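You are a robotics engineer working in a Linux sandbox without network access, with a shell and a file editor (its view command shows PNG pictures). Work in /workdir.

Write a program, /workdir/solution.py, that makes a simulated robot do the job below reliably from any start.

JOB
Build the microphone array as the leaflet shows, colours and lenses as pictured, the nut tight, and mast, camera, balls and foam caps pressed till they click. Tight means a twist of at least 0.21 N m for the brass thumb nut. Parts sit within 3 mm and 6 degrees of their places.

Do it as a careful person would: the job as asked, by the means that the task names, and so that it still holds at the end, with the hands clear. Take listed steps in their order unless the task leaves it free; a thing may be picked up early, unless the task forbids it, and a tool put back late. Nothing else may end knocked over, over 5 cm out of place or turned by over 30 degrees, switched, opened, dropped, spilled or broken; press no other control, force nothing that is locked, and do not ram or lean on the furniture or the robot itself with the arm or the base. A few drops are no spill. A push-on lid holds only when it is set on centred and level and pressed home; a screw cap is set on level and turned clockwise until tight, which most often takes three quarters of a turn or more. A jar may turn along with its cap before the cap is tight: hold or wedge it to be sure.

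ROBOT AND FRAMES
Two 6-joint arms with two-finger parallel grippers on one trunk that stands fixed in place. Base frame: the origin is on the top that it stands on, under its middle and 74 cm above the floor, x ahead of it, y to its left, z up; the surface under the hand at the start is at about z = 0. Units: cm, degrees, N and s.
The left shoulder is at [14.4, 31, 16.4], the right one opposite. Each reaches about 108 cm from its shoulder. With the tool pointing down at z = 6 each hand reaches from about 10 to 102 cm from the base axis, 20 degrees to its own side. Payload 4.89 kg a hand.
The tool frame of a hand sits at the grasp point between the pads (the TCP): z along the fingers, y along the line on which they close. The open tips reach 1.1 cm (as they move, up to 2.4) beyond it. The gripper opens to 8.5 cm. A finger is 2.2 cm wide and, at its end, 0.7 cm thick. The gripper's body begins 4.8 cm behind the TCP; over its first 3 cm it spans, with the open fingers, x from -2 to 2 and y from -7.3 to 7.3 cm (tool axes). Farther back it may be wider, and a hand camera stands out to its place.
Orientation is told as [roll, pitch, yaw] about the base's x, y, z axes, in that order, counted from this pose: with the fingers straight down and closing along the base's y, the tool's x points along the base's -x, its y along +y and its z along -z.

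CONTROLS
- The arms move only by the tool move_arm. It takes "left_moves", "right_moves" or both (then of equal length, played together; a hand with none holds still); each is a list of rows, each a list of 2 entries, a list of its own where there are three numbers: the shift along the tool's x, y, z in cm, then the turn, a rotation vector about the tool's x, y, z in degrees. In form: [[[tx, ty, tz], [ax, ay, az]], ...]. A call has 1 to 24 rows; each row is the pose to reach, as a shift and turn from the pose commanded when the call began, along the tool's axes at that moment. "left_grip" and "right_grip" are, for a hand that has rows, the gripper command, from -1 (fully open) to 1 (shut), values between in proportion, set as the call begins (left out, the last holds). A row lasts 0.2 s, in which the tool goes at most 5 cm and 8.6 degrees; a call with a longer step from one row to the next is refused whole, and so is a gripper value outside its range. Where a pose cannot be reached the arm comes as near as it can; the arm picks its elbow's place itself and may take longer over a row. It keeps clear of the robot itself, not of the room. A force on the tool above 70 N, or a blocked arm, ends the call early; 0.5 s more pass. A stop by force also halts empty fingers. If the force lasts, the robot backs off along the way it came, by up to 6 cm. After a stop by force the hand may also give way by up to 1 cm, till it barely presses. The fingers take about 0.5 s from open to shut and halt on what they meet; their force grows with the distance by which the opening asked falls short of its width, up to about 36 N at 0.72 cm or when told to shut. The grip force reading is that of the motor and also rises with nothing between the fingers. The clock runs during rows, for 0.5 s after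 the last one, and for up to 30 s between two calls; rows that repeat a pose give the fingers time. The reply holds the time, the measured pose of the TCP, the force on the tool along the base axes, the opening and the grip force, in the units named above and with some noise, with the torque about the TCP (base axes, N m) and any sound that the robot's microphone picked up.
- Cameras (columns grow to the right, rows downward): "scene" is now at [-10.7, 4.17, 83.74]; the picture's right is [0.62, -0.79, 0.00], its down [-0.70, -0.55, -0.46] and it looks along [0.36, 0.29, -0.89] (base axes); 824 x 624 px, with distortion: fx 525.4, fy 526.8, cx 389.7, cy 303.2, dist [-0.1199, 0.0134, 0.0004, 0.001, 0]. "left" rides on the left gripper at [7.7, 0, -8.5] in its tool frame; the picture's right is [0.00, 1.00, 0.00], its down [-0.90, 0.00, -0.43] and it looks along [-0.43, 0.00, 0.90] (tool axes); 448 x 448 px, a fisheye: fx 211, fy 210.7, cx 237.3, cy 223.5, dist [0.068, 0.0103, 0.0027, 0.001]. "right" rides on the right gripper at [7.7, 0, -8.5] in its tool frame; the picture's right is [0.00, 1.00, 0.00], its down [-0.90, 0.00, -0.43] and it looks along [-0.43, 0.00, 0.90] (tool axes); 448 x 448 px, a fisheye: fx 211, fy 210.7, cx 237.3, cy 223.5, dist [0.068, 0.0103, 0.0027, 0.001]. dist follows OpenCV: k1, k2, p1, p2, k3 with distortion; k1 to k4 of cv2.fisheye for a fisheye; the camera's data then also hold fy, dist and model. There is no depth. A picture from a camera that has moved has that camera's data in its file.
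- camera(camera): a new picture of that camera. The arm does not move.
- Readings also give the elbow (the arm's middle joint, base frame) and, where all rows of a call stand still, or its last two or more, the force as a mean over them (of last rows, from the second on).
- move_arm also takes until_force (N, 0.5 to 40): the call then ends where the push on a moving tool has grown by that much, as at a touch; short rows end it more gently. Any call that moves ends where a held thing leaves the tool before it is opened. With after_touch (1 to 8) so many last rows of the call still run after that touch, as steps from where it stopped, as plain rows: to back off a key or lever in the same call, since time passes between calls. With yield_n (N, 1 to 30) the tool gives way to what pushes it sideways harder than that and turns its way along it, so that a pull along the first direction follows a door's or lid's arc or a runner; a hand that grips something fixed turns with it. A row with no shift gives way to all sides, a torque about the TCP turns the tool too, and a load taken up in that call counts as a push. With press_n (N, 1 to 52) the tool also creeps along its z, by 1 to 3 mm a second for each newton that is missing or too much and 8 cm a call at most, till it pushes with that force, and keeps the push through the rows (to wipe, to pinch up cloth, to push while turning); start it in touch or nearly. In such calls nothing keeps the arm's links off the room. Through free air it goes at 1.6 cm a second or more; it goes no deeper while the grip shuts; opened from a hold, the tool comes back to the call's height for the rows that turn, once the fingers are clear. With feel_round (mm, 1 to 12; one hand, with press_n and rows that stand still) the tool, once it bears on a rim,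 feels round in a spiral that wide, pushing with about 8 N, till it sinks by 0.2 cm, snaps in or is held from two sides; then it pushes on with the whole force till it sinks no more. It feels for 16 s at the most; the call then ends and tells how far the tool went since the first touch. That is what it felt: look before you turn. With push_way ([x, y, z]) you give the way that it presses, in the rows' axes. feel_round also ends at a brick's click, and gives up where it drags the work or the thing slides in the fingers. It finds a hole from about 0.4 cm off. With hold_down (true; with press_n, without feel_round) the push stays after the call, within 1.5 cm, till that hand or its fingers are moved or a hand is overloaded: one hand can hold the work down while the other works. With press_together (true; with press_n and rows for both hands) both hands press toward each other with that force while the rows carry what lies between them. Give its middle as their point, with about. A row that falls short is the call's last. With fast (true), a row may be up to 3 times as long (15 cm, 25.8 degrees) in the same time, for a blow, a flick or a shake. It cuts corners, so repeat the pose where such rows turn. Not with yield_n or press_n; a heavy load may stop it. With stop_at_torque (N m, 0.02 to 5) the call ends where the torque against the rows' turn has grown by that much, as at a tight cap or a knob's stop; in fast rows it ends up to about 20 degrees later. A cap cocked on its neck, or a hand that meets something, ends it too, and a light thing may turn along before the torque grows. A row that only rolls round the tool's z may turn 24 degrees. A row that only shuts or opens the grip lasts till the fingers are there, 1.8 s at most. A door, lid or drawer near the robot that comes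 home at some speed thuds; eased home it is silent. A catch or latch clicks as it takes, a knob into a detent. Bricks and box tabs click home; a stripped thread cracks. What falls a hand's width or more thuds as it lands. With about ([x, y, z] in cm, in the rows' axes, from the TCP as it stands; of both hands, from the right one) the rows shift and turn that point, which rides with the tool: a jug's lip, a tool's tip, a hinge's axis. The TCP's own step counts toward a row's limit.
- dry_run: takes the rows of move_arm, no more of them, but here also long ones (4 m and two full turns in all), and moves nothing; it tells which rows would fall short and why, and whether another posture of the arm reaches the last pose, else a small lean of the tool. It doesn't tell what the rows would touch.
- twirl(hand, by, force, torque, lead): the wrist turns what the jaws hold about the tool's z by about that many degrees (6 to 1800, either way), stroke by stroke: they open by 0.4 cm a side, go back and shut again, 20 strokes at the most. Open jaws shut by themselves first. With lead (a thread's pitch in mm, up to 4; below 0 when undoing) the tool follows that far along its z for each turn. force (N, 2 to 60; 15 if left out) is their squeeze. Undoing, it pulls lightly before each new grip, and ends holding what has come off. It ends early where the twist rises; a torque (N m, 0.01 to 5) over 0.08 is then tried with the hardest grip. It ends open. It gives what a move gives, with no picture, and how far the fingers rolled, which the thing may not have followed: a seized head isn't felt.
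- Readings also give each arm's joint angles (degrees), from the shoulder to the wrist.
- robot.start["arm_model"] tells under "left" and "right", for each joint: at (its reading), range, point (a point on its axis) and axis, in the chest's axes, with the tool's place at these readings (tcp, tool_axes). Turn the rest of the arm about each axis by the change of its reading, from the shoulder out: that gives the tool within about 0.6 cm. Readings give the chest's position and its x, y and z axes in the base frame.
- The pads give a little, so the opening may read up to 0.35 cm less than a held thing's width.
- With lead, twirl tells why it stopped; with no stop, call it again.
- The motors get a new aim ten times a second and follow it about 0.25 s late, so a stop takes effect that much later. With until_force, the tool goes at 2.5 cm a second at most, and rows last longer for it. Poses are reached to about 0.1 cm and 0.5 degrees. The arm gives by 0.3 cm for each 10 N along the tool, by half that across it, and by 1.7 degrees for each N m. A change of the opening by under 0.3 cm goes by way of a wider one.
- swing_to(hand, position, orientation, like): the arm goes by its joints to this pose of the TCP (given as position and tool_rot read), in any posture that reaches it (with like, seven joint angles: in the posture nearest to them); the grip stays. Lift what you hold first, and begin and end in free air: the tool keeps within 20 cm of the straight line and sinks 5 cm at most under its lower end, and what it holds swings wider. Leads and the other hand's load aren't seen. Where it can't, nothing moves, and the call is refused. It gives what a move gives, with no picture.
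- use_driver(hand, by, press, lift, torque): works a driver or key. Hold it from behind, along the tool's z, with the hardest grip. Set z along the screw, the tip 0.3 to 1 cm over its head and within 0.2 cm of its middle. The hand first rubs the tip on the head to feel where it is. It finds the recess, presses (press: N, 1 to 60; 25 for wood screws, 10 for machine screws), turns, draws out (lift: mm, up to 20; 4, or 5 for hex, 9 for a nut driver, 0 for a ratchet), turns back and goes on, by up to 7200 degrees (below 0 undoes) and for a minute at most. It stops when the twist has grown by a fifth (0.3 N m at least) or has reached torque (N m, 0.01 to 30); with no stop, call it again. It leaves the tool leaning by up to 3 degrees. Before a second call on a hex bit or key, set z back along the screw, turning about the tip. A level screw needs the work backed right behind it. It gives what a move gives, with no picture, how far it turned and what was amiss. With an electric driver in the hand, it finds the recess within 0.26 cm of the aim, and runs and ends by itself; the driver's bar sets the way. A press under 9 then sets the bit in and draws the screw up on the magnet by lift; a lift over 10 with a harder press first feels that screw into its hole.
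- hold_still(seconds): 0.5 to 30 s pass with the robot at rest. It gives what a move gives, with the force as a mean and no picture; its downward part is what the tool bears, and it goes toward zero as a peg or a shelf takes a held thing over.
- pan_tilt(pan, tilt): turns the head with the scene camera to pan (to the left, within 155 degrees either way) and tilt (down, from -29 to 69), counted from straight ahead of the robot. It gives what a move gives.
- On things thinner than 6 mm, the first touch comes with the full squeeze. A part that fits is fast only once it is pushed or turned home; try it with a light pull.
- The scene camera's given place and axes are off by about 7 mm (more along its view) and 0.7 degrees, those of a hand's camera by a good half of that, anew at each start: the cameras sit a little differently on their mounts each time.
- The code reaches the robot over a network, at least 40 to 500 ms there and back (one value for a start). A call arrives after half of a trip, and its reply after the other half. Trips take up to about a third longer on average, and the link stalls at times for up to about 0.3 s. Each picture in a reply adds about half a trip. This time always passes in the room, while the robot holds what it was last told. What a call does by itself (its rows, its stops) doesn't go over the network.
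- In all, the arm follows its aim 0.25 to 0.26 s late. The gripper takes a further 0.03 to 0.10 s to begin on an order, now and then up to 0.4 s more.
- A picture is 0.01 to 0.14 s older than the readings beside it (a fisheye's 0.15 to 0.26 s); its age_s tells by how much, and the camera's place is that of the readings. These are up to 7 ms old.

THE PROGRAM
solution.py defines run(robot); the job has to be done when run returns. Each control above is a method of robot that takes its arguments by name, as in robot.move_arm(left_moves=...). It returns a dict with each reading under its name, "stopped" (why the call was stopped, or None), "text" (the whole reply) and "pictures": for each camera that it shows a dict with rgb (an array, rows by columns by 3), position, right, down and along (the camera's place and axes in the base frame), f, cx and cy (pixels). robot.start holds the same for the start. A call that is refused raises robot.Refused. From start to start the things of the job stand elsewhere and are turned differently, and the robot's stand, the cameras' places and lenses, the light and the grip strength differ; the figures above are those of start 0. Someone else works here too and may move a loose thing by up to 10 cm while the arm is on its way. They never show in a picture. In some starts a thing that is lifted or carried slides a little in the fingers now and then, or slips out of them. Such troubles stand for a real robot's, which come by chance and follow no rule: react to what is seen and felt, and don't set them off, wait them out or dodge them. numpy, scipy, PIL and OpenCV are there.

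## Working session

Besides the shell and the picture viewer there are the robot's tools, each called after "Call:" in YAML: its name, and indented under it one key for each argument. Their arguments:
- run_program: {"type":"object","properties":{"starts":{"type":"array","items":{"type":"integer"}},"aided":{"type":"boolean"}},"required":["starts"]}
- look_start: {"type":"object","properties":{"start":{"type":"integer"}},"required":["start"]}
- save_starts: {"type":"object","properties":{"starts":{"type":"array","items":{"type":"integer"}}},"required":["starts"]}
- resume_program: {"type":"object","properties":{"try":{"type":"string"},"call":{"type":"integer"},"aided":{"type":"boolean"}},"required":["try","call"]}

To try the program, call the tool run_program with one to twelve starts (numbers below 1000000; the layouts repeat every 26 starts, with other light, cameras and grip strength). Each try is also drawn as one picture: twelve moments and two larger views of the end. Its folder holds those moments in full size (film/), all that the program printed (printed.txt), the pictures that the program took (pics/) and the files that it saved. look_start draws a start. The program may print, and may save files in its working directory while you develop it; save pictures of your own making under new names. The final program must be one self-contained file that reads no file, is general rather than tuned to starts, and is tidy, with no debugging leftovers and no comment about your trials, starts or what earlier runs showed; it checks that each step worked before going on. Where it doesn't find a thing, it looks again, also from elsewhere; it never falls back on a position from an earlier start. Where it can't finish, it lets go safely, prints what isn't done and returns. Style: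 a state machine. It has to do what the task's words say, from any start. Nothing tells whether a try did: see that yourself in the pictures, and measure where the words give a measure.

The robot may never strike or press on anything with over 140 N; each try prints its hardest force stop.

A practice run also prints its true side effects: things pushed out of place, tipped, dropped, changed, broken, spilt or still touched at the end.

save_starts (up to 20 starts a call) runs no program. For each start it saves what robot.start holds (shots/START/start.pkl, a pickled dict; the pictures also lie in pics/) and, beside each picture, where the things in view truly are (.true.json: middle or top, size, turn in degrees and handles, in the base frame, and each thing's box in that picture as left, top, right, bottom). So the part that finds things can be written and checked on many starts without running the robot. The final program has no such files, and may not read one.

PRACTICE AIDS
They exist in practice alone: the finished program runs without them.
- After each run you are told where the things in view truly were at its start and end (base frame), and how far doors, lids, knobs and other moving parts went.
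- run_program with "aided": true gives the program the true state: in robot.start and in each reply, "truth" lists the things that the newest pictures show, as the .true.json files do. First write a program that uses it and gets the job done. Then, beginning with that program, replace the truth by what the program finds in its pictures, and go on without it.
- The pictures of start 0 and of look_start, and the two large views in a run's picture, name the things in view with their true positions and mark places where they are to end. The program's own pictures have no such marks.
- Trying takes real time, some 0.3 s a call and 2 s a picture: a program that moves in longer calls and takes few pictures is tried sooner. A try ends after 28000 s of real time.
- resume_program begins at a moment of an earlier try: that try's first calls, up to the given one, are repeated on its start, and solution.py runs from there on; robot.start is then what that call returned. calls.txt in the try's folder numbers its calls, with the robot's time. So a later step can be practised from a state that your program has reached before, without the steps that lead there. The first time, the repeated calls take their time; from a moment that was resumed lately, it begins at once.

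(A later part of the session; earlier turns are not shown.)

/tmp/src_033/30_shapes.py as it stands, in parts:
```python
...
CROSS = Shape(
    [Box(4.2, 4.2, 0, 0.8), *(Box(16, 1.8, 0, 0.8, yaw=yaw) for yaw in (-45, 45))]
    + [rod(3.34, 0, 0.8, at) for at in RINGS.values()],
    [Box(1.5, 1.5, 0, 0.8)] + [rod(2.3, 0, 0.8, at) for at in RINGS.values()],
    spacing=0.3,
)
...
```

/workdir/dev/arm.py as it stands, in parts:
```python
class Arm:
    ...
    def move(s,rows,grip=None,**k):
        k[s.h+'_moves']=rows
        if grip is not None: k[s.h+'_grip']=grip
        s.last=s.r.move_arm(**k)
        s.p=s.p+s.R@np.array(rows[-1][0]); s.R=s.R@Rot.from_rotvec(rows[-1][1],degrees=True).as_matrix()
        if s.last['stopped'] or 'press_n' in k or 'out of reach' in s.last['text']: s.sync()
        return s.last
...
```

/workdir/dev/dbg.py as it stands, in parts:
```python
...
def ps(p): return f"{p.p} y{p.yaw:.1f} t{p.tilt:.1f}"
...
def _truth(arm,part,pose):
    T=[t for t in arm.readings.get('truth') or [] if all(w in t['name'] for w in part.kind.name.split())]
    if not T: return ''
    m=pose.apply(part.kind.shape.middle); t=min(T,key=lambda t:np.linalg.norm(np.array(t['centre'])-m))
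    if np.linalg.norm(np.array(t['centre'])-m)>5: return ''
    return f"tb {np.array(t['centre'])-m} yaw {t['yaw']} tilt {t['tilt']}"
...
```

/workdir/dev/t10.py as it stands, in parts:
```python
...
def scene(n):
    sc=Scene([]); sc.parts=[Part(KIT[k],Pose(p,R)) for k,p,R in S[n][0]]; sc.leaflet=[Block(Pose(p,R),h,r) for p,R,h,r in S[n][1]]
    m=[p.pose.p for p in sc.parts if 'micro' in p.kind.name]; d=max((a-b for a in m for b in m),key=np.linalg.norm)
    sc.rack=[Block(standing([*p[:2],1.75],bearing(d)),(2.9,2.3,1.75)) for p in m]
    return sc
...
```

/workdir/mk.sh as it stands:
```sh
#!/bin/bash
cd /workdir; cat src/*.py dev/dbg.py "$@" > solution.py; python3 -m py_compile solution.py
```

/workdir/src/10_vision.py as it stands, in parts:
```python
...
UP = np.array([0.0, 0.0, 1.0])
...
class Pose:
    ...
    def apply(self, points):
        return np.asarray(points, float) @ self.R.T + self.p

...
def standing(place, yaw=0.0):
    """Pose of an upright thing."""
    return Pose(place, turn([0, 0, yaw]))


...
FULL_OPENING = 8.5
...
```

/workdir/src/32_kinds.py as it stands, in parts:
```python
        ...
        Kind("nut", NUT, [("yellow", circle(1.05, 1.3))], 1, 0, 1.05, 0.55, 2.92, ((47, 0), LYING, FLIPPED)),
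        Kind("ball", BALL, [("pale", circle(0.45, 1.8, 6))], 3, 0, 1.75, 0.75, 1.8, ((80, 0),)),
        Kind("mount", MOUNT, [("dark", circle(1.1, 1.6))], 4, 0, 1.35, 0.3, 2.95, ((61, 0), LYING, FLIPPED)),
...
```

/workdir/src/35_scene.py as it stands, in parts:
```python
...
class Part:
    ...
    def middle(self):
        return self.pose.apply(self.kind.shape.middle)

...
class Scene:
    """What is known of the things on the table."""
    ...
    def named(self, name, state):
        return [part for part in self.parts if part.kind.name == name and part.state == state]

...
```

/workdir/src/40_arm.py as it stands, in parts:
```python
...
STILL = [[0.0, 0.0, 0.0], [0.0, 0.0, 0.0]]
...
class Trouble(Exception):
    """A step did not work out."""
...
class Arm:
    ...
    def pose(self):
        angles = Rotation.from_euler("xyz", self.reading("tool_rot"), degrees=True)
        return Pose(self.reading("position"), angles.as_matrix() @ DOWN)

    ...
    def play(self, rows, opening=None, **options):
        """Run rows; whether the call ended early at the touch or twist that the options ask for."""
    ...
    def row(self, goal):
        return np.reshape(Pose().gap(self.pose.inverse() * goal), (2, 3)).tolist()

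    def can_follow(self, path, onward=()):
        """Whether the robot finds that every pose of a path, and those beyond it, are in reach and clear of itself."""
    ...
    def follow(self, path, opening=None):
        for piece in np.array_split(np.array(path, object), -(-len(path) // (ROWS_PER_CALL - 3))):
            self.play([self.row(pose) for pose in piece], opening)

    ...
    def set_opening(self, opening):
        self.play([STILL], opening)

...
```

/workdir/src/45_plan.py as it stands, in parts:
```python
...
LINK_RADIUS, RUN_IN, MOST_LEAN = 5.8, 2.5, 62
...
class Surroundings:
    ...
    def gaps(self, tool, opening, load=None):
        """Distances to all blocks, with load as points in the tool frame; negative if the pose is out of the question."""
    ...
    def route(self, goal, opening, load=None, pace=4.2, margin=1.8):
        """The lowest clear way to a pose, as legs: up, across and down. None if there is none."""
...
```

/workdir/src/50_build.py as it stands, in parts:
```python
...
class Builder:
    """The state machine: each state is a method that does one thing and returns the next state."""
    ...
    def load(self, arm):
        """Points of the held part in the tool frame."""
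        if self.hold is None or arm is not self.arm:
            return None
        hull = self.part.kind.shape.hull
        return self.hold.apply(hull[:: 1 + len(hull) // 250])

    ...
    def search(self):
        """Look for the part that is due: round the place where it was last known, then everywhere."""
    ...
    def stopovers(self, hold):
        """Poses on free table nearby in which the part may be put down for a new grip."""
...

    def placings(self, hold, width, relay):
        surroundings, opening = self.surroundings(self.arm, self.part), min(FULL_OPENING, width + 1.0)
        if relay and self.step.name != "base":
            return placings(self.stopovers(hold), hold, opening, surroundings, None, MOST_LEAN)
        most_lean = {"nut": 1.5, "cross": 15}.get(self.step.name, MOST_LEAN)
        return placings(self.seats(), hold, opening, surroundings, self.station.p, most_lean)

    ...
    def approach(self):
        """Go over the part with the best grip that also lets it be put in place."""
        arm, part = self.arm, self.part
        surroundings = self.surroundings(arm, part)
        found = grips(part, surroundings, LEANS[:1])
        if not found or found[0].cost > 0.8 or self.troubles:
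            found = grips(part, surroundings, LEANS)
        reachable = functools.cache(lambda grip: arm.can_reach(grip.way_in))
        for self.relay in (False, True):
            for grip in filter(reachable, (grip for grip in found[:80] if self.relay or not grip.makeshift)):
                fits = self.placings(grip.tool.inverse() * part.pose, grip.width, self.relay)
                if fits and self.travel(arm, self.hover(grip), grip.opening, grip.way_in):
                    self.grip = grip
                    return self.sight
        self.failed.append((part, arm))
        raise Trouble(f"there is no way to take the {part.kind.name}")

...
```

View /workdir/m.png

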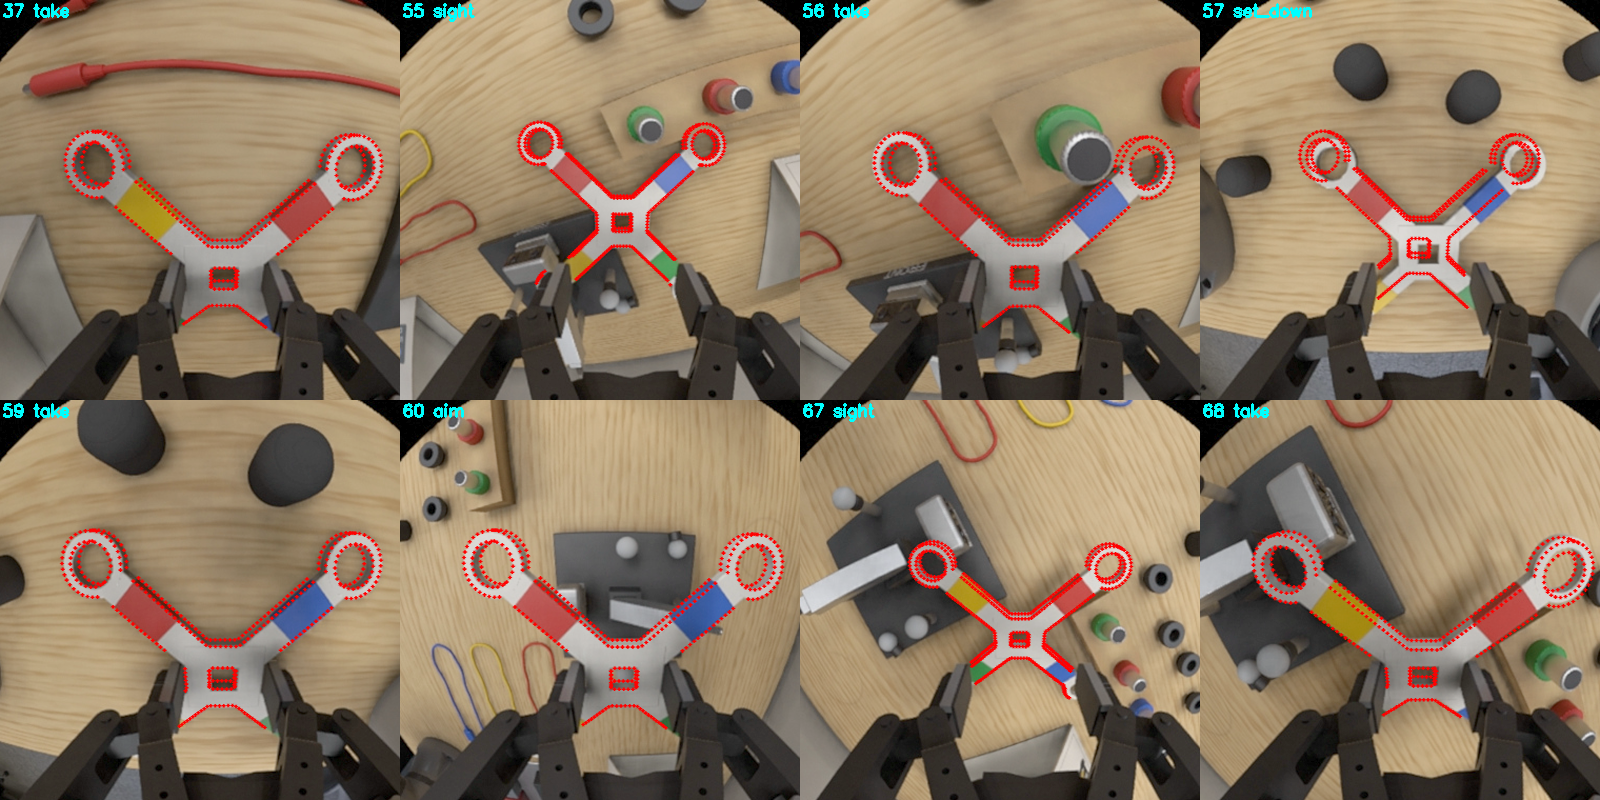

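```bash
cd /workdir && cat > dev/t42.py <<'E'
import glob,re
for f in sorted(glob.glob('runs/0[23]*/log.txt')):
    L=open(f).read().split('\n'); ev=[]; n=0; st=''; w0=None; nc=0; seen=False
    for l in L:
        if l and not l.startswith(' '):
            m=re.match(r'(\w+) \[(.*?)\] (\w+)',l)
            if m:
                st,step,arm=m.groups()
                if st=='lift': n+=1; nc+=step=='cross'; seen=False; w0=None
            continue
        m=re.search(r'grip \[.*t(\d+)\.\d cost',l)
        if m: lean=180-int(m[1])
        m=re.search(r'view (\d+) tb \[(.*)\] yaw (\S+) tilt (\S+)',l)
        if m and st=='aim' and not seen:
            seen=True; c=[float(x) for x in m[2].split()]
            if abs(c[2])>0.18 or float(m[4])>3 and step!='ball': ev.append(f'{step[:7]}#{n} dz{c[2]} t{m[4]}')
        m=re.search(r'c(\d+) move.* t[\d.]+ \[(.*?)\].* w ([\d.]+) ([\d.]+)',l)
        if m and st in('lift','carry'):
            w=float(m[3]); 
            if w0 is None: w0=w; ff=m[4]
            if 'left the tool' in l: ev.append(f'DROP {step[:7]}#{n} {arm[0]} lean{lean} z{m[2].split(",")[2]} F{ff} {st}')
            elif abs(w-w0)>0.12 and float(m[4])>10: ev.append(f'{step[:7]}#{n} w{w0}->{w}'); w0=w
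    if n>4: print(f[5:17],n,nc,'|'.join(ev))
E
python3 dev/t42.py
```

```text
030_start0/l 20 1 
031_start1/l 21 1 cap#20 dz0.24 t1
031_start11/ 25 2 cross#7 dz-0.43 t48|DROP cross#7 l lean30 z 7.81 F20.6 carry|mount#10 dz0.3 t0
032_start12/ 21 1 
032_start15/ 21 1 mast#6 dz-0.21 t1|red mic#13 dz-0.69 t0
032_start2/l 20 1 
032_start3/l 20 1 
032_start5/l 21 2 
033_start30/ 20 1 cap#19 dz0.19 t1
033_start33/ 22 3 camera#2 dz-0.81 t1|DROP cross#7 l lean20 z 12.09 F28.5 carry|mount#11 dz0.21 t2|mount#13 dz0.31 t1|cap#21 dz-0.26 t4
033_start34/ 6 0 camera#2 dz-0.71 t2
033_start39/ 20 1 
033_start40/ 20 1 cap#18 dz0.21 t1
033_start42/ 19 1 
033_start43/ 20 1 
033_start45/ 21 1 
036_start34/ 22 2 mast#7 dz-0.96 t1
036_start42/ 20 1 
036_start46/ 22 1 camera#2 dz-0.21 t1|DROP cap#19 r lean0 z 14.58 F42.8 carry
036_start47/ 20 1 
036_start58/ 20 1 
036_start59/ 23 2 mast#8 dz-0.28 t0|nut#11 dz-0.26 t0
036_start61/ 20 1 
036_start62/ 20 1 
036_start66/ 9 2 DROP cross#9 l lean0 z 24.87 F24.4 carry
036_start70/ 20 1 
037_start66/ 9 9 cross#2 dz-0.3 t0|DROP cross#4 r lean0 z 4.8 F20.8 lift|DROP cross#6 r lean0 z 17.15 F24.0 carry|cross#7 w4.72->4.33|DROP cross#8 r lean0 z 15.67 F24.4 carry
```

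```bash
cd /workdir && python3 - <<'E'
from dev.ed import sub
sub('32_kinds.py','3, 0, 1.75, 0.75, 1.8,','3, 0, 1.75, 1.55, 1.8,')
sub('50_build.py','''    def placings(self, hold, width, relay):
        surroundings, opening = self.surroundings(self.arm, self.part), min(FULL_OPENING, width + 1.0)
        if relay and self.step.name != "base":
            return placings(self.stopovers(hold), hold, opening, surroundings, None, MOST_LEAN)
''','''    def perches(self):
        """Poses on the nut nearby for a cross that lies flat: from there the fingers get a deep hold of it."""
        part = self.part
        if part.kind.name != "cross" or part.middle[2] > 1 or self.gripped > 3:
            return []
        nuts = [nut for nut in self.scene.named("nut", "loose") if np.linalg.norm(nut.middle - part.middle) < 32]
        poses = [standing([*nut.middle[:2], nut.top], yaw) for nut in nuts if not nut.lying for yaw in range(0, 360, 15)]
        room = self.surroundings(self.arm, part).for_load
        return [pose for pose in poses if room.gaps(pose.apply(CROSS.hull[::5]) + 2.2 * UP).min() > 2]

    def placings(self, hold, width, relay):
        surroundings, opening = self.surroundings(self.arm, self.part), min(FULL_OPENING, width + 1.0)
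        if relay and self.step.name != "base":
            perched = placings(self.perches(), hold, opening, surroundings, None, MOST_LEAN)
            return perched or placings(self.stopovers(hold), hold, opening, surroundings, None, MOST_LEAN)
''')
sub('50_build.py','for self.relay in (False, True):','for self.relay in (True, False) if self.perches() else (False, True):')
E
OMP_NUM_THREADS=1 timeout 550 python3 -m dev.sim 16 8 14 7 11 6 18 10
```

```text
16 38s 395 calls 2529 rows [56. -3.] edge -34 crossL l10 c2.0 RELAY | set [38. 74.] | capR l10 c1.2 
8 50s 388 calls 2398 rows [47.  0.] edge -30 crossL l10 c3.5 RELAY | set [24. 78.] | capR l10 c1.0 
14 44s 393 calls 2447 rows [48. -4.] edge -34 crossL l10 c3.6 RELAY | set [28. 77.] 
7 56s 399 calls 2434 rows [46.  1.] edge -30 crossL l10 c3.5 RELAY | set [23. 74.] 
11 40s 391 calls 2434 rows [47. -5.] edge -34 crossL l10 c4.4 RELAY | set [36. 66.] 
6 37s 411 calls 2602 rows [47. -7.] edge -33 ballR l10 c1.2 | mastL l10 c1.9 | crossL l10 c2.2 RELAY | set [18. 75.] 
18 41s 396 calls 2462 rows [47. -5.] edge -34 crossL l10 c2.4 RELAY | set [38. 72.] | capR l10 c1.1 
10 46s 395 calls 2399 rows [47. -4.] edge -33 crossL l0 c1.5 RELAY | set [15. 73.] 
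```

```bash
cd /workdir && cat > dev/drop.py <<'E'


_PLAN={}
_B_STARTS=[(25.7,42.0),(27.8,40.5),(25.9,41.4),(21.8,40.0),(29.8,40.6)]
_init=Builder.__init__
def _init2(self,robot):
    _init(self,robot)
    c=[t['centre'] for t in robot.start['truth'] if 'base' in t['name']]
    grpB=bool(c) and any(abs(c[0][0]-x)+abs(c[0][1]-y)<0.25 for x,y in _B_STARTS)
    rng=np.random.default_rng(int(1000*abs(robot.start['left_position'][0]))+_SEED)
    for k in (_DROP_B if grpB else _DROP_A): _PLAN[k]=rng.uniform(0.1,0.7)
    if grpB: self.steps=self.steps[:_LAST_B]
    L('   drop plan',_PLAN)
Builder.__init__=_init2
_travel=Builder.travel
def _travel2(self,arm,goal,opening=None,onward=()):
    name=self.step.name if self.steps else ''
    if self.hold is None or self._state!='carry' or name not in _PLAN or self.relay: return _travel(self,arm,goal,opening,onward)
    legs=self.surroundings(arm).route(goal,arm.opening,self.load(arm),4.2)
    if legs is None or not arm.can_follow([p for leg in legs for p in leg],onward): return False
    share=_PLAN.pop(name); k=max(range(len(legs)),key=lambda i:np.linalg.norm((legs[i][0].p-legs[i][-1].p)[:2]))
    for leg in legs[:k]: arm.follow(leg)
    n=max(1,int(share*len(legs[k]))); arm.follow(legs[k][:n])
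    L('   !!! DROP at',arm.pose.p)
    rows=[arm.row(p) for p in legs[k][n:n+2]] or [STILL]
    arm.play(rows,min(8.5,arm.opening+1.2)); arm.set_opening(0)
    raise Trouble('dropped on purpose')
Builder.travel=_travel2
_review=Scene.review
def _review2(self,views):
    before=set(self.parts); _review(self,views)
    if before:
        for p in self.parts:
            if p not in before: L('   !!! found',p.kind.name,ps(p.pose),_truth(_B[0].arm,p,p.pose))
Scene.review=_review2
_SEED=0; _LAST_B=8; _DROP_B=['camera','ball','mast','cross']; _DROP_A=['nut','mount','red microphone','cap']; _LIMIT=3900
E
./mk.sh dev/drop.py
```

```text
(no output)
```

Call:
run_program:
  starts: [66,33,11,34,59,42,58,61,62,70]
  aided: true

```text
start 66: the program ran to its end; ended at 493 s after 408 calls; force stops 0; side effects: none; picture: runs/038_start66/film.png
truly, at the start (base frame, cm): array base middle [27.9, 40.0, 3.4], turned -66.0 degrees; white cross middle [19.7, 60.0, 0.4], turned -1.0 degrees; rubber mount middle [23.9, 25.6, 0.9], turned -95.0 degrees; red pencil microphone middle [33.3, 13.7, 3.7], turned -84.0 degrees; rubber mount middle [24.3, 18.9, 0.9], turned -96.0 degrees; yellow pencil microphone middle [32.3, 24.0, 3.7], turned -84.0 degrees; rubber mount middle [25.9, 14.0, 0.9], turned -80.0 degrees; green pencil microphone middle [33.8, 8.5, 3.7], turned -84.0 degrees; rubber mount middle [25.7, 7.6, 0.9], turned -94.0 degrees; blue pencil microphone middle [32.8, 18.8, 3.7], turned -84.0 degrees; square mast middle [16.7, 72.8, 5.3], turned -75.0 degrees; brass thumb nut middle [27.7, 77.2, 0.8], turned -98.0 degrees; stereo camera middle [35.0, 67.4, 1.7], turned -120.0 degrees; round foam cap middle [10.2, 30.7, 1.9], turned -82.0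 degrees; round foam cap middle [16.0, 21.5, 1.9], turned -101.0 degrees; round foam cap middle [14.5, 14.9, 1.9], turned -66.0 degrees
truly, at the end (base frame, cm): array base middle [47.7, -4.8, 3.4], turned -90.0 degrees; white cross middle [19.7, 60.0, 0.4], turned -1.0 degrees; rubber mount middle [23.9, 25.6, 0.9], turned -95.0 degrees; red pencil microphone middle [33.3, 13.7, 3.7], turned -84.0 degrees; rubber mount middle [24.3, 18.9, 0.9], turned -96.0 degrees; yellow pencil microphone middle [32.3, 24.0, 3.7], turned -84.0 degrees; rubber mount middle [25.9, 14.0, 0.9], turned -80.0 degrees; green pencil microphone middle [33.8, 8.5, 3.7], turned -84.0 degrees; rubber mount middle [25.7, 7.6, 0.9], turned -94.0 degrees; blue pencil microphone middle [32.8, 18.8, 3.7], turned -84.0 degrees; square mast middle [16.7, 72.8, 5.3], turned -75.0 degrees; brass thumb nut middle [27.7, 77.2, 0.8], turned -98.0 degrees; stereo camera middle [42.2, -4.8, 3.4], turned -91.0 degrees; round foam cap middle [10.2, 30.7, 1.9], turned -82.0 degrees; round foam cap middle [16.0, 21.5, 1.9], turned -101.0 degrees; round foam cap middle [14.5, 14.9, 1.9], turned -66.0 degrees
sight: the base is not where it was
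carry: the right arm stopped short: stopped in row 8 (right hand): the held thing left the tool; the commanded pose is now the measured one
carry: the right arm stopped short: stopped in row 9 (right hand): the held thing left the tool; the commanded pose is now the measured one
sight: things near the ball have moved
approach: there is no way to take the ball
approach: there is no way to take the ball
approach: there is no way to take the ball
approach: there is no way to take the ball
approach: there is no way to take the ball
approach: there is no way to take the ball
approach: there is no way to take the ball
approach: there is no way to take the ball
approach: there is no way to take the ball
Not done: fitting the ball, fitting the mast, fitting the cross, fitting the nut, fitting the mount, fitting the mount, fitting the mount, fitting the mount, fitting the red microphone, fitting the yellow microphone, fitting the green microphone, fitting the blue microphone, fitting the cap, fitting the cap, fitting the cap, fitting the cap

start 33: the program ran to its end; ended at 627 s after 418 calls; force stops 0; side effects: none; picture: runs/038_start33/film.png
truly, at the start (base frame, cm): array base middle [24.4, 39.4, 3.4], turned -99.0 degrees; white cross middle [21.9, 58.9, 0.4], turned 0.0 degrees; rubber mount middle [26.3, 25.3, 0.9], turned -90.0 degrees; red pencil microphone middle [31.9, 12.2, 3.7], turned -93.0 degrees; rubber mount middle [24.7, 20.2, 0.9], turned -88.0 degrees; yellow pencil microphone middle [32.4, 22.6, 3.7], turned -93.0 degrees; rubber mount middle [25.5, 14.9, 0.9], turned -93.0 degrees; green pencil microphone middle [31.7, 7.0, 3.7], turned -93.0 degrees; rubber mount middle [12.7, 12.4, 0.9], turned -70.0 degrees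; blue pencil microphone middle [32.2, 17.4, 3.7], turned -93.0 degrees; square mast middle [12.9, 74.5, 5.3], turned -84.0 degrees; brass thumb nut middle [22.8, 73.6, 0.8], turned -107.0 degrees; stereo camera middle [38.2, 71.6, 1.7], turned -128.0 degrees; round foam cap middle [19.7, 26.4, 1.9], turned -67.0 degrees; round foam cap middle [19.7, 19.8, 1.9], turned -72.0 degrees; round foam cap middle [17.7, 14.8, 1.9], turned -94.0 degrees
truly, at the end (base frame, cm): array base middle [47.3, -2.4, 3.4], turned -90.0 degrees; white cross middle [21.9, 58.9, 0.4], turned 0.0 degrees; rubber mount middle [26.3, 25.3, 0.9], turned -90.0 degrees; red pencil microphone middle [31.9, 12.2, 3.7], turned -93.0 degrees; rubber mount middle [24.7, 20.2, 0.9], turned -88.0 degrees; yellow pencil microphone middle [32.4, 22.6, 3.7], turned -93.0 degrees; rubber mount middle [25.5, 14.9, 0.9], turned -93.0 degrees; green pencil microphone middle [31.7, 7.0, 3.7], turned -93.0 degrees; rubber mount middle [12.7, 12.4, 0.9], turned -70.0 degrees; blue pencil microphone middle [32.2, 17.4, 3.7], turned -93.0 degrees; square mast middle [12.9, 74.5, 5.3], turned -84.0 degrees; brass thumb nut middle [22.8, 73.6, 0.8], turned -107.0 degrees; stereo camera middle [41.8, -2.4, 3.4], turned -91.0 degrees; round foam cap middle [19.7, 26.4, 1.9], turned -67.0 degrees; round foam cap middle [19.7, 19.8, 1.9], turned -72.0 degrees; round foam cap middle [17.7, 14.8, 1.9], turned -94.0 degrees
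take: the fingers did not get hold of the base
carry: the right arm stopped short: stopped in row 8 (right hand): the held thing left the tool; the commanded pose is now the measured one
search: no ball can be found or reached
Not done: fitting the ball, fitting the mast, fitting the cross, fitting the nut, fitting the mount, fitting the mount, fitting the mount, fitting the mount, fitting the red microphone, fitting the yellow microphone, fitting the green microphone, fitting the blue microphone, fitting the cap, fitting the cap, fitting the cap, fitting the cap

start 11: the program ran to its end; ended at 1358 s after 819 calls; force stops 0; side effects: none; picture: runs/038_start11/film.png
truly, at the start (base frame, cm): array base middle [22.5, 37.8, 3.4], turned -90.0 degrees; white cross middle [13.5, 58.2, 0.4], turned 7.0 degrees; rubber mount middle [33.7, 34.5, 0.9], turned -73.0 degrees; red pencil microphone middle [33.1, 16.2, 3.7], turned -89.0 degrees; rubber mount middle [23.8, 20.5, 0.9], turned -82.0 degrees; yellow pencil microphone middle [32.9, 26.6, 3.7], turned -89.0 degrees; rubber mount middle [12.7, 12.6, 0.9], turned -89.0 degrees; green pencil microphone middle [33.1, 11.0, 3.7], turned -89.0 degrees; rubber mount middle [26.9, 7.0, 0.9], turned -117.0 degrees; blue pencil microphone middle [33.0, 21.4, 3.7], turned -89.0 degrees; square mast middle [18.4, 74.8, 5.3], turned -98.0 degrees; brass thumb nut middle [35.4, 66.2, 0.8], turned -107.0 degrees; stereo camera middle [26.8, 70.3, 1.7], turned -62.0 degrees; round foam cap middle [23.4, 26.2, 1.9], turned -59.0 degrees; round foam cap middle [17.5, 24.4, 1.9], turned -82.0 degrees; round foam cap middle [13.9, 18.1, 1.9], turned -61.0 degrees
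truly, at the end (base frame, cm): array base middle [46.9, -5.3, 3.4], turned -90.0 degrees; white cross middle [46.9, -5.3, 10.1], turned -91.0 degrees; rubber mount middle [39.7, 30.6, 0.9], turned -97.0 degrees; red pencil microphone middle [33.1, 16.2, 3.7], turned -89.0 degrees; rubber mount middle [40.4, 1.4, 10.6], turned 121.0 degrees; yellow pencil microphone middle [32.9, 26.6, 3.7], turned -89.0 degrees; rubber mount middle [53.4, -12.0, 10.6], turned -74.0 degrees; green pencil microphone middle [33.1, 11.0, 3.7], turned -89.0 degrees; rubber mount middle [40.3, -11.9, 10.6], turned 169.0 degrees; blue pencil microphone middle [33.0, 21.4, 3.7], turned -89.0 degrees; square mast middle [46.9, -5.3, 6.5], turned 89.0 degrees; brass thumb nut middle [46.9, -5.3, 11.3], turned -167.0 degrees; stereo camera middle [41.4, -5.3, 3.4], turned -90.0 degrees; round foam cap middle [23.4, 26.2, 1.9], turned -59.0 degrees; round foam cap middle [17.5, 24.4, 1.9], turned -82.0 degrees; round foam cap middle [13.9, 18.1, 1.9], turned -61.0 degrees
carry: dropped on purpose
carry: dropped on purpose
sight: the mount is not where it was
search: no mount can be found or reached
Not done: fitting the mount, fitting the red microphone, fitting the yellow microphone, fitting the green microphone, fitting the blue microphone, fitting the cap, fitting the cap, fitting the cap, fitting the cap

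start 34: the program ran to its end; ended at 1273 s after 765 calls; force stops 0; side effects: none; picture: runs/038_start34/film.png
truly, at the start (base frame, cm): array base middle [24.1, 39.3, 3.4], turned -78.0 degrees; white cross middle [21.0, 59.6, 0.4], turned 9.0 degrees; rubber mount middle [26.7, 26.4, 0.9], turned -90.0 degrees; red pencil microphone middle [35.4, 14.4, 3.7], turned -123.0 degrees; rubber mount middle [24.9, 19.6, 0.9], turned -95.0 degrees; yellow pencil microphone middle [41.0, 23.1, 3.7], turned -123.0 degrees; rubber mount middle [13.7, 17.0, 0.9], turned -124.0 degrees; green pencil microphone middle [32.6, 10.0, 3.7], turned -123.0 degrees; rubber mount middle [26.1, 6.2, 0.9], turned -93.0 degrees; blue pencil microphone middle [38.2, 18.8, 3.7], turned -123.0 degrees; square mast middle [18.3, 72.7, 5.3], turned -116.0 degrees; brass thumb nut middle [23.8, 78.1, 0.8], turned -84.0 degrees; stereo camera middle [36.0, 78.8, 1.7], turned -65.0 degrees; round foam cap middle [8.8, 31.2, 1.9], turned -123.0 degrees; round foam cap middle [7.8, 22.6, 1.9], turned -124.0 degrees; round foam cap middle [19.0, 21.8, 1.9], turned -89.0 degrees
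truly, at the end (base frame, cm): array base middle [45.5, -1.4, 3.4], turned -90.0 degrees; white cross middle [45.5, -1.4, 10.1], turned -90.0 degrees; rubber mount middle [52.1, 5.3, 10.6], turned 44.0 degrees; red pencil microphone middle [35.9, 13.2, 6.5], turned -130.0 degrees; rubber mount middle [38.9, 5.3, 10.6], turned 88.0 degrees; yellow pencil microphone middle [41.0, 23.1, 3.7], turned -123.0 degrees; rubber mount middle [38.8, -8.0, 10.6], turned -121.0 degrees; green pencil microphone middle [32.6, 10.0, 3.7], turned -123.0 degrees; rubber mount middle [52.1, -8.0, 11.2], turned 33.0 degrees; blue pencil microphone middle [38.2, 18.7, 3.7], turned -123.0 degrees; square mast middle [45.5, -1.4, 6.5], turned 90.0 degrees; brass thumb nut middle [45.5, -1.4, 11.3], turned 144.0 degrees; stereo camera middle [40.0, -1.4, 3.4], turned -89.0 degrees; round foam cap middle [8.8, 31.2, 1.9], turned -123.0 degrees; round foam cap middle [7.8, 22.6, 1.9], turned -124.0 degrees; round foam cap middle [19.0, 21.8, 1.9], turned -89.0 degrees
insert: the ball stopped -1.25 cm over its seat
carry: dropped on purpose
carry: dropped on purpose
carry: dropped on purpose
search: no red microphone can be found or reached
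Not done: fitting the red microphone, fitting the yellow microphone, fitting the green microphone, fitting the blue microphone, fitting the cap, fitting the cap, fitting the cap, fitting the cap

start 59: the program ran to its end; ended at 1326 s after 765 calls; force stops 0; side effects: none; picture: runs/038_start59/film.png
truly, at the start (base frame, cm): array base middle [24.4, 39.4, 3.4], turned -99.0 degrees; white cross middle [21.9, 58.9, 0.4], turned 0.0 degrees; rubber mount middle [26.3, 25.3, 0.9], turned -90.0 degrees; red pencil microphone middle [31.9, 12.2, 3.7], turned -93.0 degrees; rubber mount middle [24.7, 20.2, 0.9], turned -88.0 degrees; yellow pencil microphone middle [32.4, 22.6, 3.7], turned -93.0 degrees; rubber mount middle [25.5, 14.9, 0.9], turned -93.0 degrees; green pencil microphone middle [31.7, 7.0, 3.7], turned -93.0 degrees; rubber mount middle [12.7, 12.4, 0.9], turned -70.0 degrees; blue pencil microphone middle [32.2, 17.4, 3.7], turned -93.0 degrees; square mast middle [12.9, 74.5, 5.3], turned -84.0 degrees; brass thumb nut middle [22.8, 73.6, 0.8], turned -107.0 degrees; stereo camera middle [38.2, 71.6, 1.7], turned -128.0 degrees; round foam cap middle [19.7, 26.4, 1.9], turned -67.0 degrees; round foam cap middle [19.7, 19.8, 1.9], turned -72.0 degrees; round foam cap middle [17.7, 14.8, 1.9], turned -94.0 degrees
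truly, at the end (base frame, cm): array base middle [46.3, -1.3, 3.4], turned -90.0 degrees; white cross middle [46.4, -1.3, 10.1], turned -90.0 degrees; rubber mount middle [39.7, 5.3, 10.6], turned 34.0 degrees; red pencil microphone middle [31.9, 12.2, 3.7], turned -93.0 degrees; rubber mount middle [39.8, -7.9, 10.6], turned -72.0 degrees; yellow pencil microphone middle [32.4, 22.6, 3.7], turned -93.0 degrees; rubber mount middle [52.9, -7.9, 10.6], turned 89.0 degrees; green pencil microphone middle [31.7, 7.0, 3.7], turned -93.0 degrees; rubber mount middle [28.2, 13.5, 1.5], turned 17.0 degrees; blue pencil microphone middle [32.2, 17.4, 3.7], turned -93.0 degrees; square mast middle [46.3, -1.3, 6.5], turned 180.0 degrees; brass thumb nut middle [46.3, -1.3, 11.3], turned 114.0 degrees; stereo camera middle [40.8, -1.3, 3.4], turned -90.0 degrees; round foam cap middle [19.7, 26.4, 1.9], turned -67.0 degrees; round foam cap middle [19.7, 19.8, 1.9], turned -72.0 degrees; round foam cap middle [17.7, 14.8, 1.9], turned -94.0 degrees
carry: dropped on purpose
sight: the nut is not where it was
carry: dropped on purpose
search: no mount can be found or reached
Not done: fitting the mount, fitting the red microphone, fitting the yellow microphone, fitting the green microphone, fitting the blue microphone, fitting the cap, fitting the cap, fitting the cap, fitting the cap

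start 42: the program ran to its end; ended at 623 s after 388 calls; force stops 0; side effects: none; picture: runs/038_start42/film.png
truly, at the start (base frame, cm): array base middle [25.7, 42.0, 3.4], turned -96.0 degrees; white cross middle [26.7, 60.1, 0.4], turned 0.0 degrees; rubber mount middle [24.8, 28.0, 0.9], turned -91.0 degrees; red pencil microphone middle [32.5, 17.5, 3.7], turned -85.0 degrees; rubber mount middle [13.6, 21.1, 0.9], turned -51.0 degrees; yellow pencil microphone middle [31.7, 27.8, 3.7], turned -85.0 degrees; rubber mount middle [26.0, 22.9, 0.9], turned -88.0 degrees; green pencil microphone middle [33.0, 12.3, 3.7], turned -85.0 degrees; rubber mount middle [24.9, 6.4, 0.9], turned -71.0 degrees; blue pencil microphone middle [32.1, 22.7, 3.7], turned -85.0 degrees; square mast middle [11.8, 73.0, 5.3], turned -95.0 degrees; brass thumb nut middle [37.9, 73.8, 0.8], turned -98.0 degrees; stereo camera middle [29.3, 73.2, 1.7], turned -63.0 degrees; round foam cap middle [20.1, 26.1, 1.9], turned -96.0 degrees; round foam cap middle [8.4, 31.9, 1.9], turned -75.0 degrees; round foam cap middle [21.7, 13.6, 1.9], turned -117.0 degrees
truly, at the end (base frame, cm): array base middle [46.6, -5.8, 3.4], turned -90.0 degrees; white cross middle [26.7, 60.3, 0.4], turned 2.0 degrees; rubber mount middle [24.8, 28.0, 0.9], turned -91.0 degrees; red pencil microphone middle [32.5, 17.5, 3.7], turned -85.0 degrees; rubber mount middle [13.6, 21.1, 0.9], turned -51.0 degrees; yellow pencil microphone middle [31.7, 27.8, 3.7], turned -85.0 degrees; rubber mount middle [26.0, 22.9, 0.9], turned -88.0 degrees; green pencil microphone middle [33.0, 12.3, 3.7], turned -85.0 degrees; rubber mount middle [24.9, 6.4, 0.9], turned -71.0 degrees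; blue pencil microphone middle [32.1, 22.7, 3.7], turned -85.0 degrees; square mast middle [11.8, 73.0, 5.3], turned -95.0 degrees; stereo camera middle [34.2, 62.4, 2.4], turned -70.0 degrees; round foam cap middle [20.1, 26.1, 1.9], turned -96.0 degrees; round foam cap middle [8.4, 31.9, 1.9], turned -75.0 degrees; round foam cap middle [21.7, 13.6, 1.9], turned -117.0 degrees; round foam cap middle [10.9, 11.8, 1.9], turned -86.0 degrees
carry: dropped on purpose
take: the fingers did not get hold of the camera
take: the fingers did not get hold of the camera
take: the fingers did not get hold of the camera
take: the fingers did not get hold of the camera
take: the fingers did not get hold of the camera
take: the fingers did not get hold of the camera
take: the fingers did not get hold of the camera
take: the fingers did not get hold of the camera
take: the fingers did not get hold of the camera
Not done: fitting the camera, fitting the ball, fitting the ball, fitting the ball, fitting the mast, fitting the cross, fitting the nut

start 58: the program ran to its end; ended at 673 s after 516 calls; force stops 0; side effects: none; picture: runs/038_start58/film.png
truly, at the start (base frame, cm): array base middle [27.8, 40.5, 3.4], turned -90.0 degrees; white cross middle [23.5, 61.5, 0.4], turned 4.0 degrees; rubber mount middle [16.5, 31.9, 0.9], turned -70.0 degrees; red pencil microphone middle [32.7, 16.5, 3.7], turned -90.0 degrees; rubber mount middle [25.2, 28.6, 0.9], turned -94.0 degrees; yellow pencil microphone middle [32.7, 26.9, 3.7], turned -90.0 degrees; rubber mount middle [24.7, 22.0, 0.9], turned -106.0 degrees; green pencil microphone middle [32.7, 11.3, 3.7], turned -90.0 degrees; rubber mount middle [14.0, 14.4, 0.9], turned -95.0 degrees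; blue pencil microphone middle [32.7, 21.7, 3.7], turned -90.0 degrees; square mast middle [11.1, 64.2, 5.3], turned -68.0 degrees; brass thumb nut middle [18.5, 75.0, 0.8], turned -113.0 degrees; stereo camera middle [44.6, 73.6, 1.7], turned -95.0 degrees; round foam cap middle [10.0, 30.7, 1.9], turned -84.0 degrees; round foam cap middle [16.0, 20.4, 1.9], turned -73.0 degrees; round foam cap middle [10.6, 25.4, 1.9], turned -62.0 degrees
truly, at the end (base frame, cm): array base middle [47.2, -6.6, 3.4], turned -90.0 degrees; white cross middle [23.5, 61.5, 0.4], turned 4.0 degrees; rubber mount middle [16.5, 31.9, 0.9], turned -70.0 degrees; red pencil microphone middle [32.7, 16.5, 3.7], turned -90.0 degrees; rubber mount middle [25.2, 28.6, 0.9], turned -94.0 degrees; yellow pencil microphone middle [32.7, 26.9, 3.7], turned -90.0 degrees; rubber mount middle [24.7, 22.0, 0.9], turned -106.0 degrees; green pencil microphone middle [32.7, 11.3, 3.7], turned -90.0 degrees; rubber mount middle [14.0, 14.4, 0.9], turned -95.0 degrees; blue pencil microphone middle [32.7, 21.7, 3.7], turned -90.0 degrees; square mast middle [11.1, 64.2, 5.3], turned -68.0 degrees; brass thumb nut middle [18.5, 75.0, 0.8], turned -113.0 degrees; stereo camera middle [41.7, -6.6, 3.4], turned -90.0 degrees; round foam cap middle [10.0, 30.7, 1.9], turned -84.0 degrees; round foam cap middle [16.0, 20.4, 1.9], turned -73.0 degrees; round foam cap middle [10.6, 25.4, 1.9], turned -62.0 degrees
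carry: dropped on purpose
carry: dropped on purpose
sight: things near the ball have moved
sight: the ball is not where it was
search: no ball can be found or reached
Not done: fitting the ball, fitting the mast, fitting the cross, fitting the nut

start 61: the program ran to its end; ended at 924 s after 585 calls; force stops 0; side effects: none; picture: runs/038_start61/film.png
truly, at the start (base frame, cm): array base middle [25.9, 41.4, 3.4], turned -82.0 degrees; white cross middle [27.6, 60.1, 0.4], turned 0.0 degrees; rubber mount middle [13.6, 27.4, 0.9], turned -59.0 degrees; red pencil microphone middle [36.1, 17.2, 3.7], turned -81.0 degrees; rubber mount middle [26.4, 20.4, 0.9], turned -95.0 degrees; yellow pencil microphone middle [34.5, 27.5, 3.7], turned -81.0 degrees; rubber mount middle [25.5, 15.7, 0.9], turned -96.0 degrees; green pencil microphone middle [36.9, 12.1, 3.7], turned -81.0 degrees; rubber mount middle [28.3, 6.8, 0.9], turned -88.0 degrees; blue pencil microphone middle [35.3, 22.4, 3.7], turned -81.0 degrees; square mast middle [10.5, 60.0, 5.3], turned -121.0 degrees; brass thumb nut middle [22.9, 77.7, 0.8], turned -113.0 degrees; stereo camera middle [29.2, 75.7, 1.7], turned -88.0 degrees; round foam cap middle [22.9, 28.2, 1.9], turned -104.0 degrees; round foam cap middle [17.2, 21.4, 1.9], turned -116.0 degrees; round foam cap middle [5.9, 22.1, 1.9], turned -119.0 degrees
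truly, at the end (base frame, cm): array base middle [46.9, -4.3, 3.4], turned -90.0 degrees; white cross middle [46.9, -4.2, 10.1], turned -90.0 degrees; rubber mount middle [13.6, 27.4, 0.9], turned -59.0 degrees; red pencil microphone middle [36.1, 17.2, 3.7], turned -81.0 degrees; rubber mount middle [26.4, 20.4, 0.9], turned -95.0 degrees; yellow pencil microphone middle [34.5, 27.5, 3.7], turned -81.0 degrees; rubber mount middle [25.5, 15.7, 0.9], turned -96.0 degrees; green pencil microphone middle [36.9, 12.1, 3.7], turned -81.0 degrees; rubber mount middle [28.3, 6.8, 0.9], turned -88.0 degrees; blue pencil microphone middle [35.3, 22.4, 3.7], turned -81.0 degrees; square mast middle [46.9, -4.3, 6.5], turned 90.0 degrees; brass thumb nut middle [22.9, 77.7, 0.8], turned -113.0 degrees; stereo camera middle [41.4, -4.3, 3.4], turned -91.0 degrees; round foam cap middle [22.9, 28.2, 1.9], turned -104.0 degrees; round foam cap middle [17.2, 21.4, 1.9], turned -116.0 degrees; round foam cap middle [5.9, 22.1, 1.9], turned -119.0 degrees
carry: dropped on purpose
carry: dropped on purpose
insert: the ball stopped -0.11 cm over its seat
carry: dropped on purpose
carry: dropped on purpose
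sight: things near the cross have moved
insert: the cross stopped 0.30 cm over its seat
carry: there is no way to bring the cross
carry: there is no way to bring the cross
carry: there is no way to bring the cross
carry: there is no way to bring the cross
carry: there is no way to bring the cross
carry: there is no way to bring the cross
carry: there is no way to bring the cross
Not done: fitting the cross, fitting the nut

start 62: the program ran to its end; ended at 683 s after 402 calls; force stops 0; side effects: none; picture: runs/038_start62/film.png
truly, at the start (base frame, cm): array base middle [21.8, 40.0, 3.4], turned -82.0 degrees; white cross middle [28.8, 60.2, 0.4], turned 3.0 degrees; rubber mount middle [30.0, 27.4, 0.9], turned -63.0 degrees; red pencil microphone middle [37.3, 16.8, 3.7], turned -89.0 degrees; rubber mount middle [26.3, 19.7, 0.9], turned -76.0 degrees; yellow pencil microphone middle [37.2, 27.2, 3.7], turned -89.0 degrees; rubber mount middle [25.2, 14.1, 0.9], turned -74.0 degrees; green pencil microphone middle [37.3, 11.6, 3.7], turned -89.0 degrees; rubber mount middle [30.6, 14.1, 0.9], turned -121.0 degrees; blue pencil microphone middle [37.2, 22.0, 3.7], turned -89.0 degrees; square mast middle [13.3, 67.5, 5.3], turned -54.0 degrees; brass thumb nut middle [14.7, 72.6, 0.8], turned -68.0 degrees; stereo camera middle [26.2, 78.9, 1.7], turned -68.0 degrees; round foam cap middle [24.1, 26.0, 1.9], turned -88.0 degrees; round foam cap middle [11.2, 20.7, 1.9], turned -66.0 degrees; round foam cap middle [20.0, 20.2, 1.9], turned -108.0 degrees
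truly, at the end (base frame, cm): array base middle [47.7, -4.4, 3.4], turned -90.0 degrees; white cross middle [28.8, 60.2, 0.4], turned 3.0 degrees; rubber mount middle [30.0, 27.4, 0.9], turned -63.0 degrees; red pencil microphone middle [37.3, 16.8, 3.7], turned -89.0 degrees; rubber mount middle [26.3, 19.7, 0.9], turned -76.0 degrees; yellow pencil microphone middle [37.2, 27.2, 3.7], turned -89.0 degrees; rubber mount middle [25.2, 14.1, 0.9], turned -74.0 degrees; green pencil microphone middle [37.3, 11.6, 3.7], turned -89.0 degrees; rubber mount middle [30.6, 14.1, 0.9], turned -121.0 degrees; blue pencil microphone middle [37.2, 22.0, 3.7], turned -89.0 degrees; square mast middle [13.3, 67.5, 5.3], turned -54.0 degrees; brass thumb nut middle [14.7, 72.6, 0.8], turned -68.0 degrees; stereo camera middle [42.3, 48.0, 1.7], turned 85.0 degrees; round foam cap middle [24.1, 26.0, 1.9], turned -88.0 degrees; round foam cap middle [11.2, 20.7, 1.9], turned -66.0 degrees; round foam cap middle [20.0, 20.2, 1.9], turned -108.0 degrees
carry: the right arm stopped short: stopped in row 7 (right hand): the held thing left the tool; the commanded pose is now the measured one
carry: dropped on purpose
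sight: the camera is not where it was
sight: the camera is not where it was
sight: the camera is not where it was
search: no camera can be found or reached
Not done: fitting the camera, fitting the ball, fitting the ball, fitting the ball, fitting the mast, fitting the cross, fitting the nut

start 70: the program ran to its end; ended at 902 s after 497 calls; force stops 0; side effects: none; picture: runs/038_start70/film.png
truly, at the start (base frame, cm): array base middle [29.8, 40.6, 3.4], turned -79.0 degrees; white cross middle [22.4, 60.6, 0.4], turned 9.0 degrees; rubber mount middle [26.8, 28.5, 0.9], turned -81.0 degrees; red pencil microphone middle [33.0, 17.0, 3.7], turned -87.0 degrees; rubber mount middle [25.7, 19.1, 0.9], turned -82.0 degrees; yellow pencil microphone middle [32.5, 27.3, 3.7], turned -87.0 degrees; rubber mount middle [27.1, 13.8, 0.9], turned -100.0 degrees; green pencil microphone middle [33.3, 11.8, 3.7], turned -87.0 degrees; rubber mount middle [38.7, 19.4, 0.9], turned -84.0 degrees; blue pencil microphone middle [32.8, 22.1, 3.7], turned -87.0 degrees; square mast middle [5.5, 68.0, 5.3], turned -93.0 degrees; brass thumb nut middle [38.5, 71.8, 0.8], turned -125.0 degrees; stereo camera middle [30.2, 75.9, 1.7], turned -78.0 degrees; round foam cap middle [15.9, 36.1, 1.9], turned -119.0 degrees; round foam cap middle [17.9, 19.6, 1.9], turned -101.0 degrees; round foam cap middle [8.4, 14.4, 1.9], turned -121.0 degrees
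truly, at the end (base frame, cm): array base middle [57.4, -1.3, 3.4], turned -90.0 degrees; white cross middle [22.4, 60.6, 0.4], turned 9.0 degrees; rubber mount middle [26.8, 28.5, 0.9], turned -81.0 degrees; red pencil microphone middle [33.0, 17.0, 3.7], turned -87.0 degrees; rubber mount middle [25.7, 19.1, 0.9], turned -82.0 degrees; yellow pencil microphone middle [32.5, 27.3, 3.7], turned -87.0 degrees; rubber mount middle [27.1, 13.8, 0.9], turned -100.0 degrees; green pencil microphone middle [33.3, 11.8, 3.7], turned -87.0 degrees; rubber mount middle [38.7, 19.4, 0.9], turned -84.0 degrees; blue pencil microphone middle [32.8, 22.1, 3.7], turned -87.0 degrees; square mast middle [5.5, 68.0, 5.3], turned -93.0 degrees; stereo camera middle [52.2, -1.6, 4.3], turned 90.0 degrees; round foam cap middle [15.9, 36.1, 1.9], turned -119.0 degrees; round foam cap middle [17.9, 19.6, 1.9], turned -101.0 degrees; round foam cap middle [8.4, 14.4, 1.9], turned -121.0 degrees; round foam cap middle [20.6, 8.3, 1.9], turned -94.0 degrees
sight: the base is not where it was
carry: dropped on purpose
sight: the camera is not where it was
sight: the camera is not where it was
insert: the camera stopped 0.89 cm over its seat
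insert: the camera stopped 0.87 cm over its seat
set_down: the camera does not stand where it was put
insert: the camera stopped -0.04 cm over its seat
sight: the camera is not where it was
insert: the camera stopped 0.91 cm over its seat
insert: the camera stopped 0.90 cm over its seat
Not done: fitting the camera, fitting the ball, fitting the ball, fitting the ball, fitting the mast, fitting the cross, fitting the nut
```

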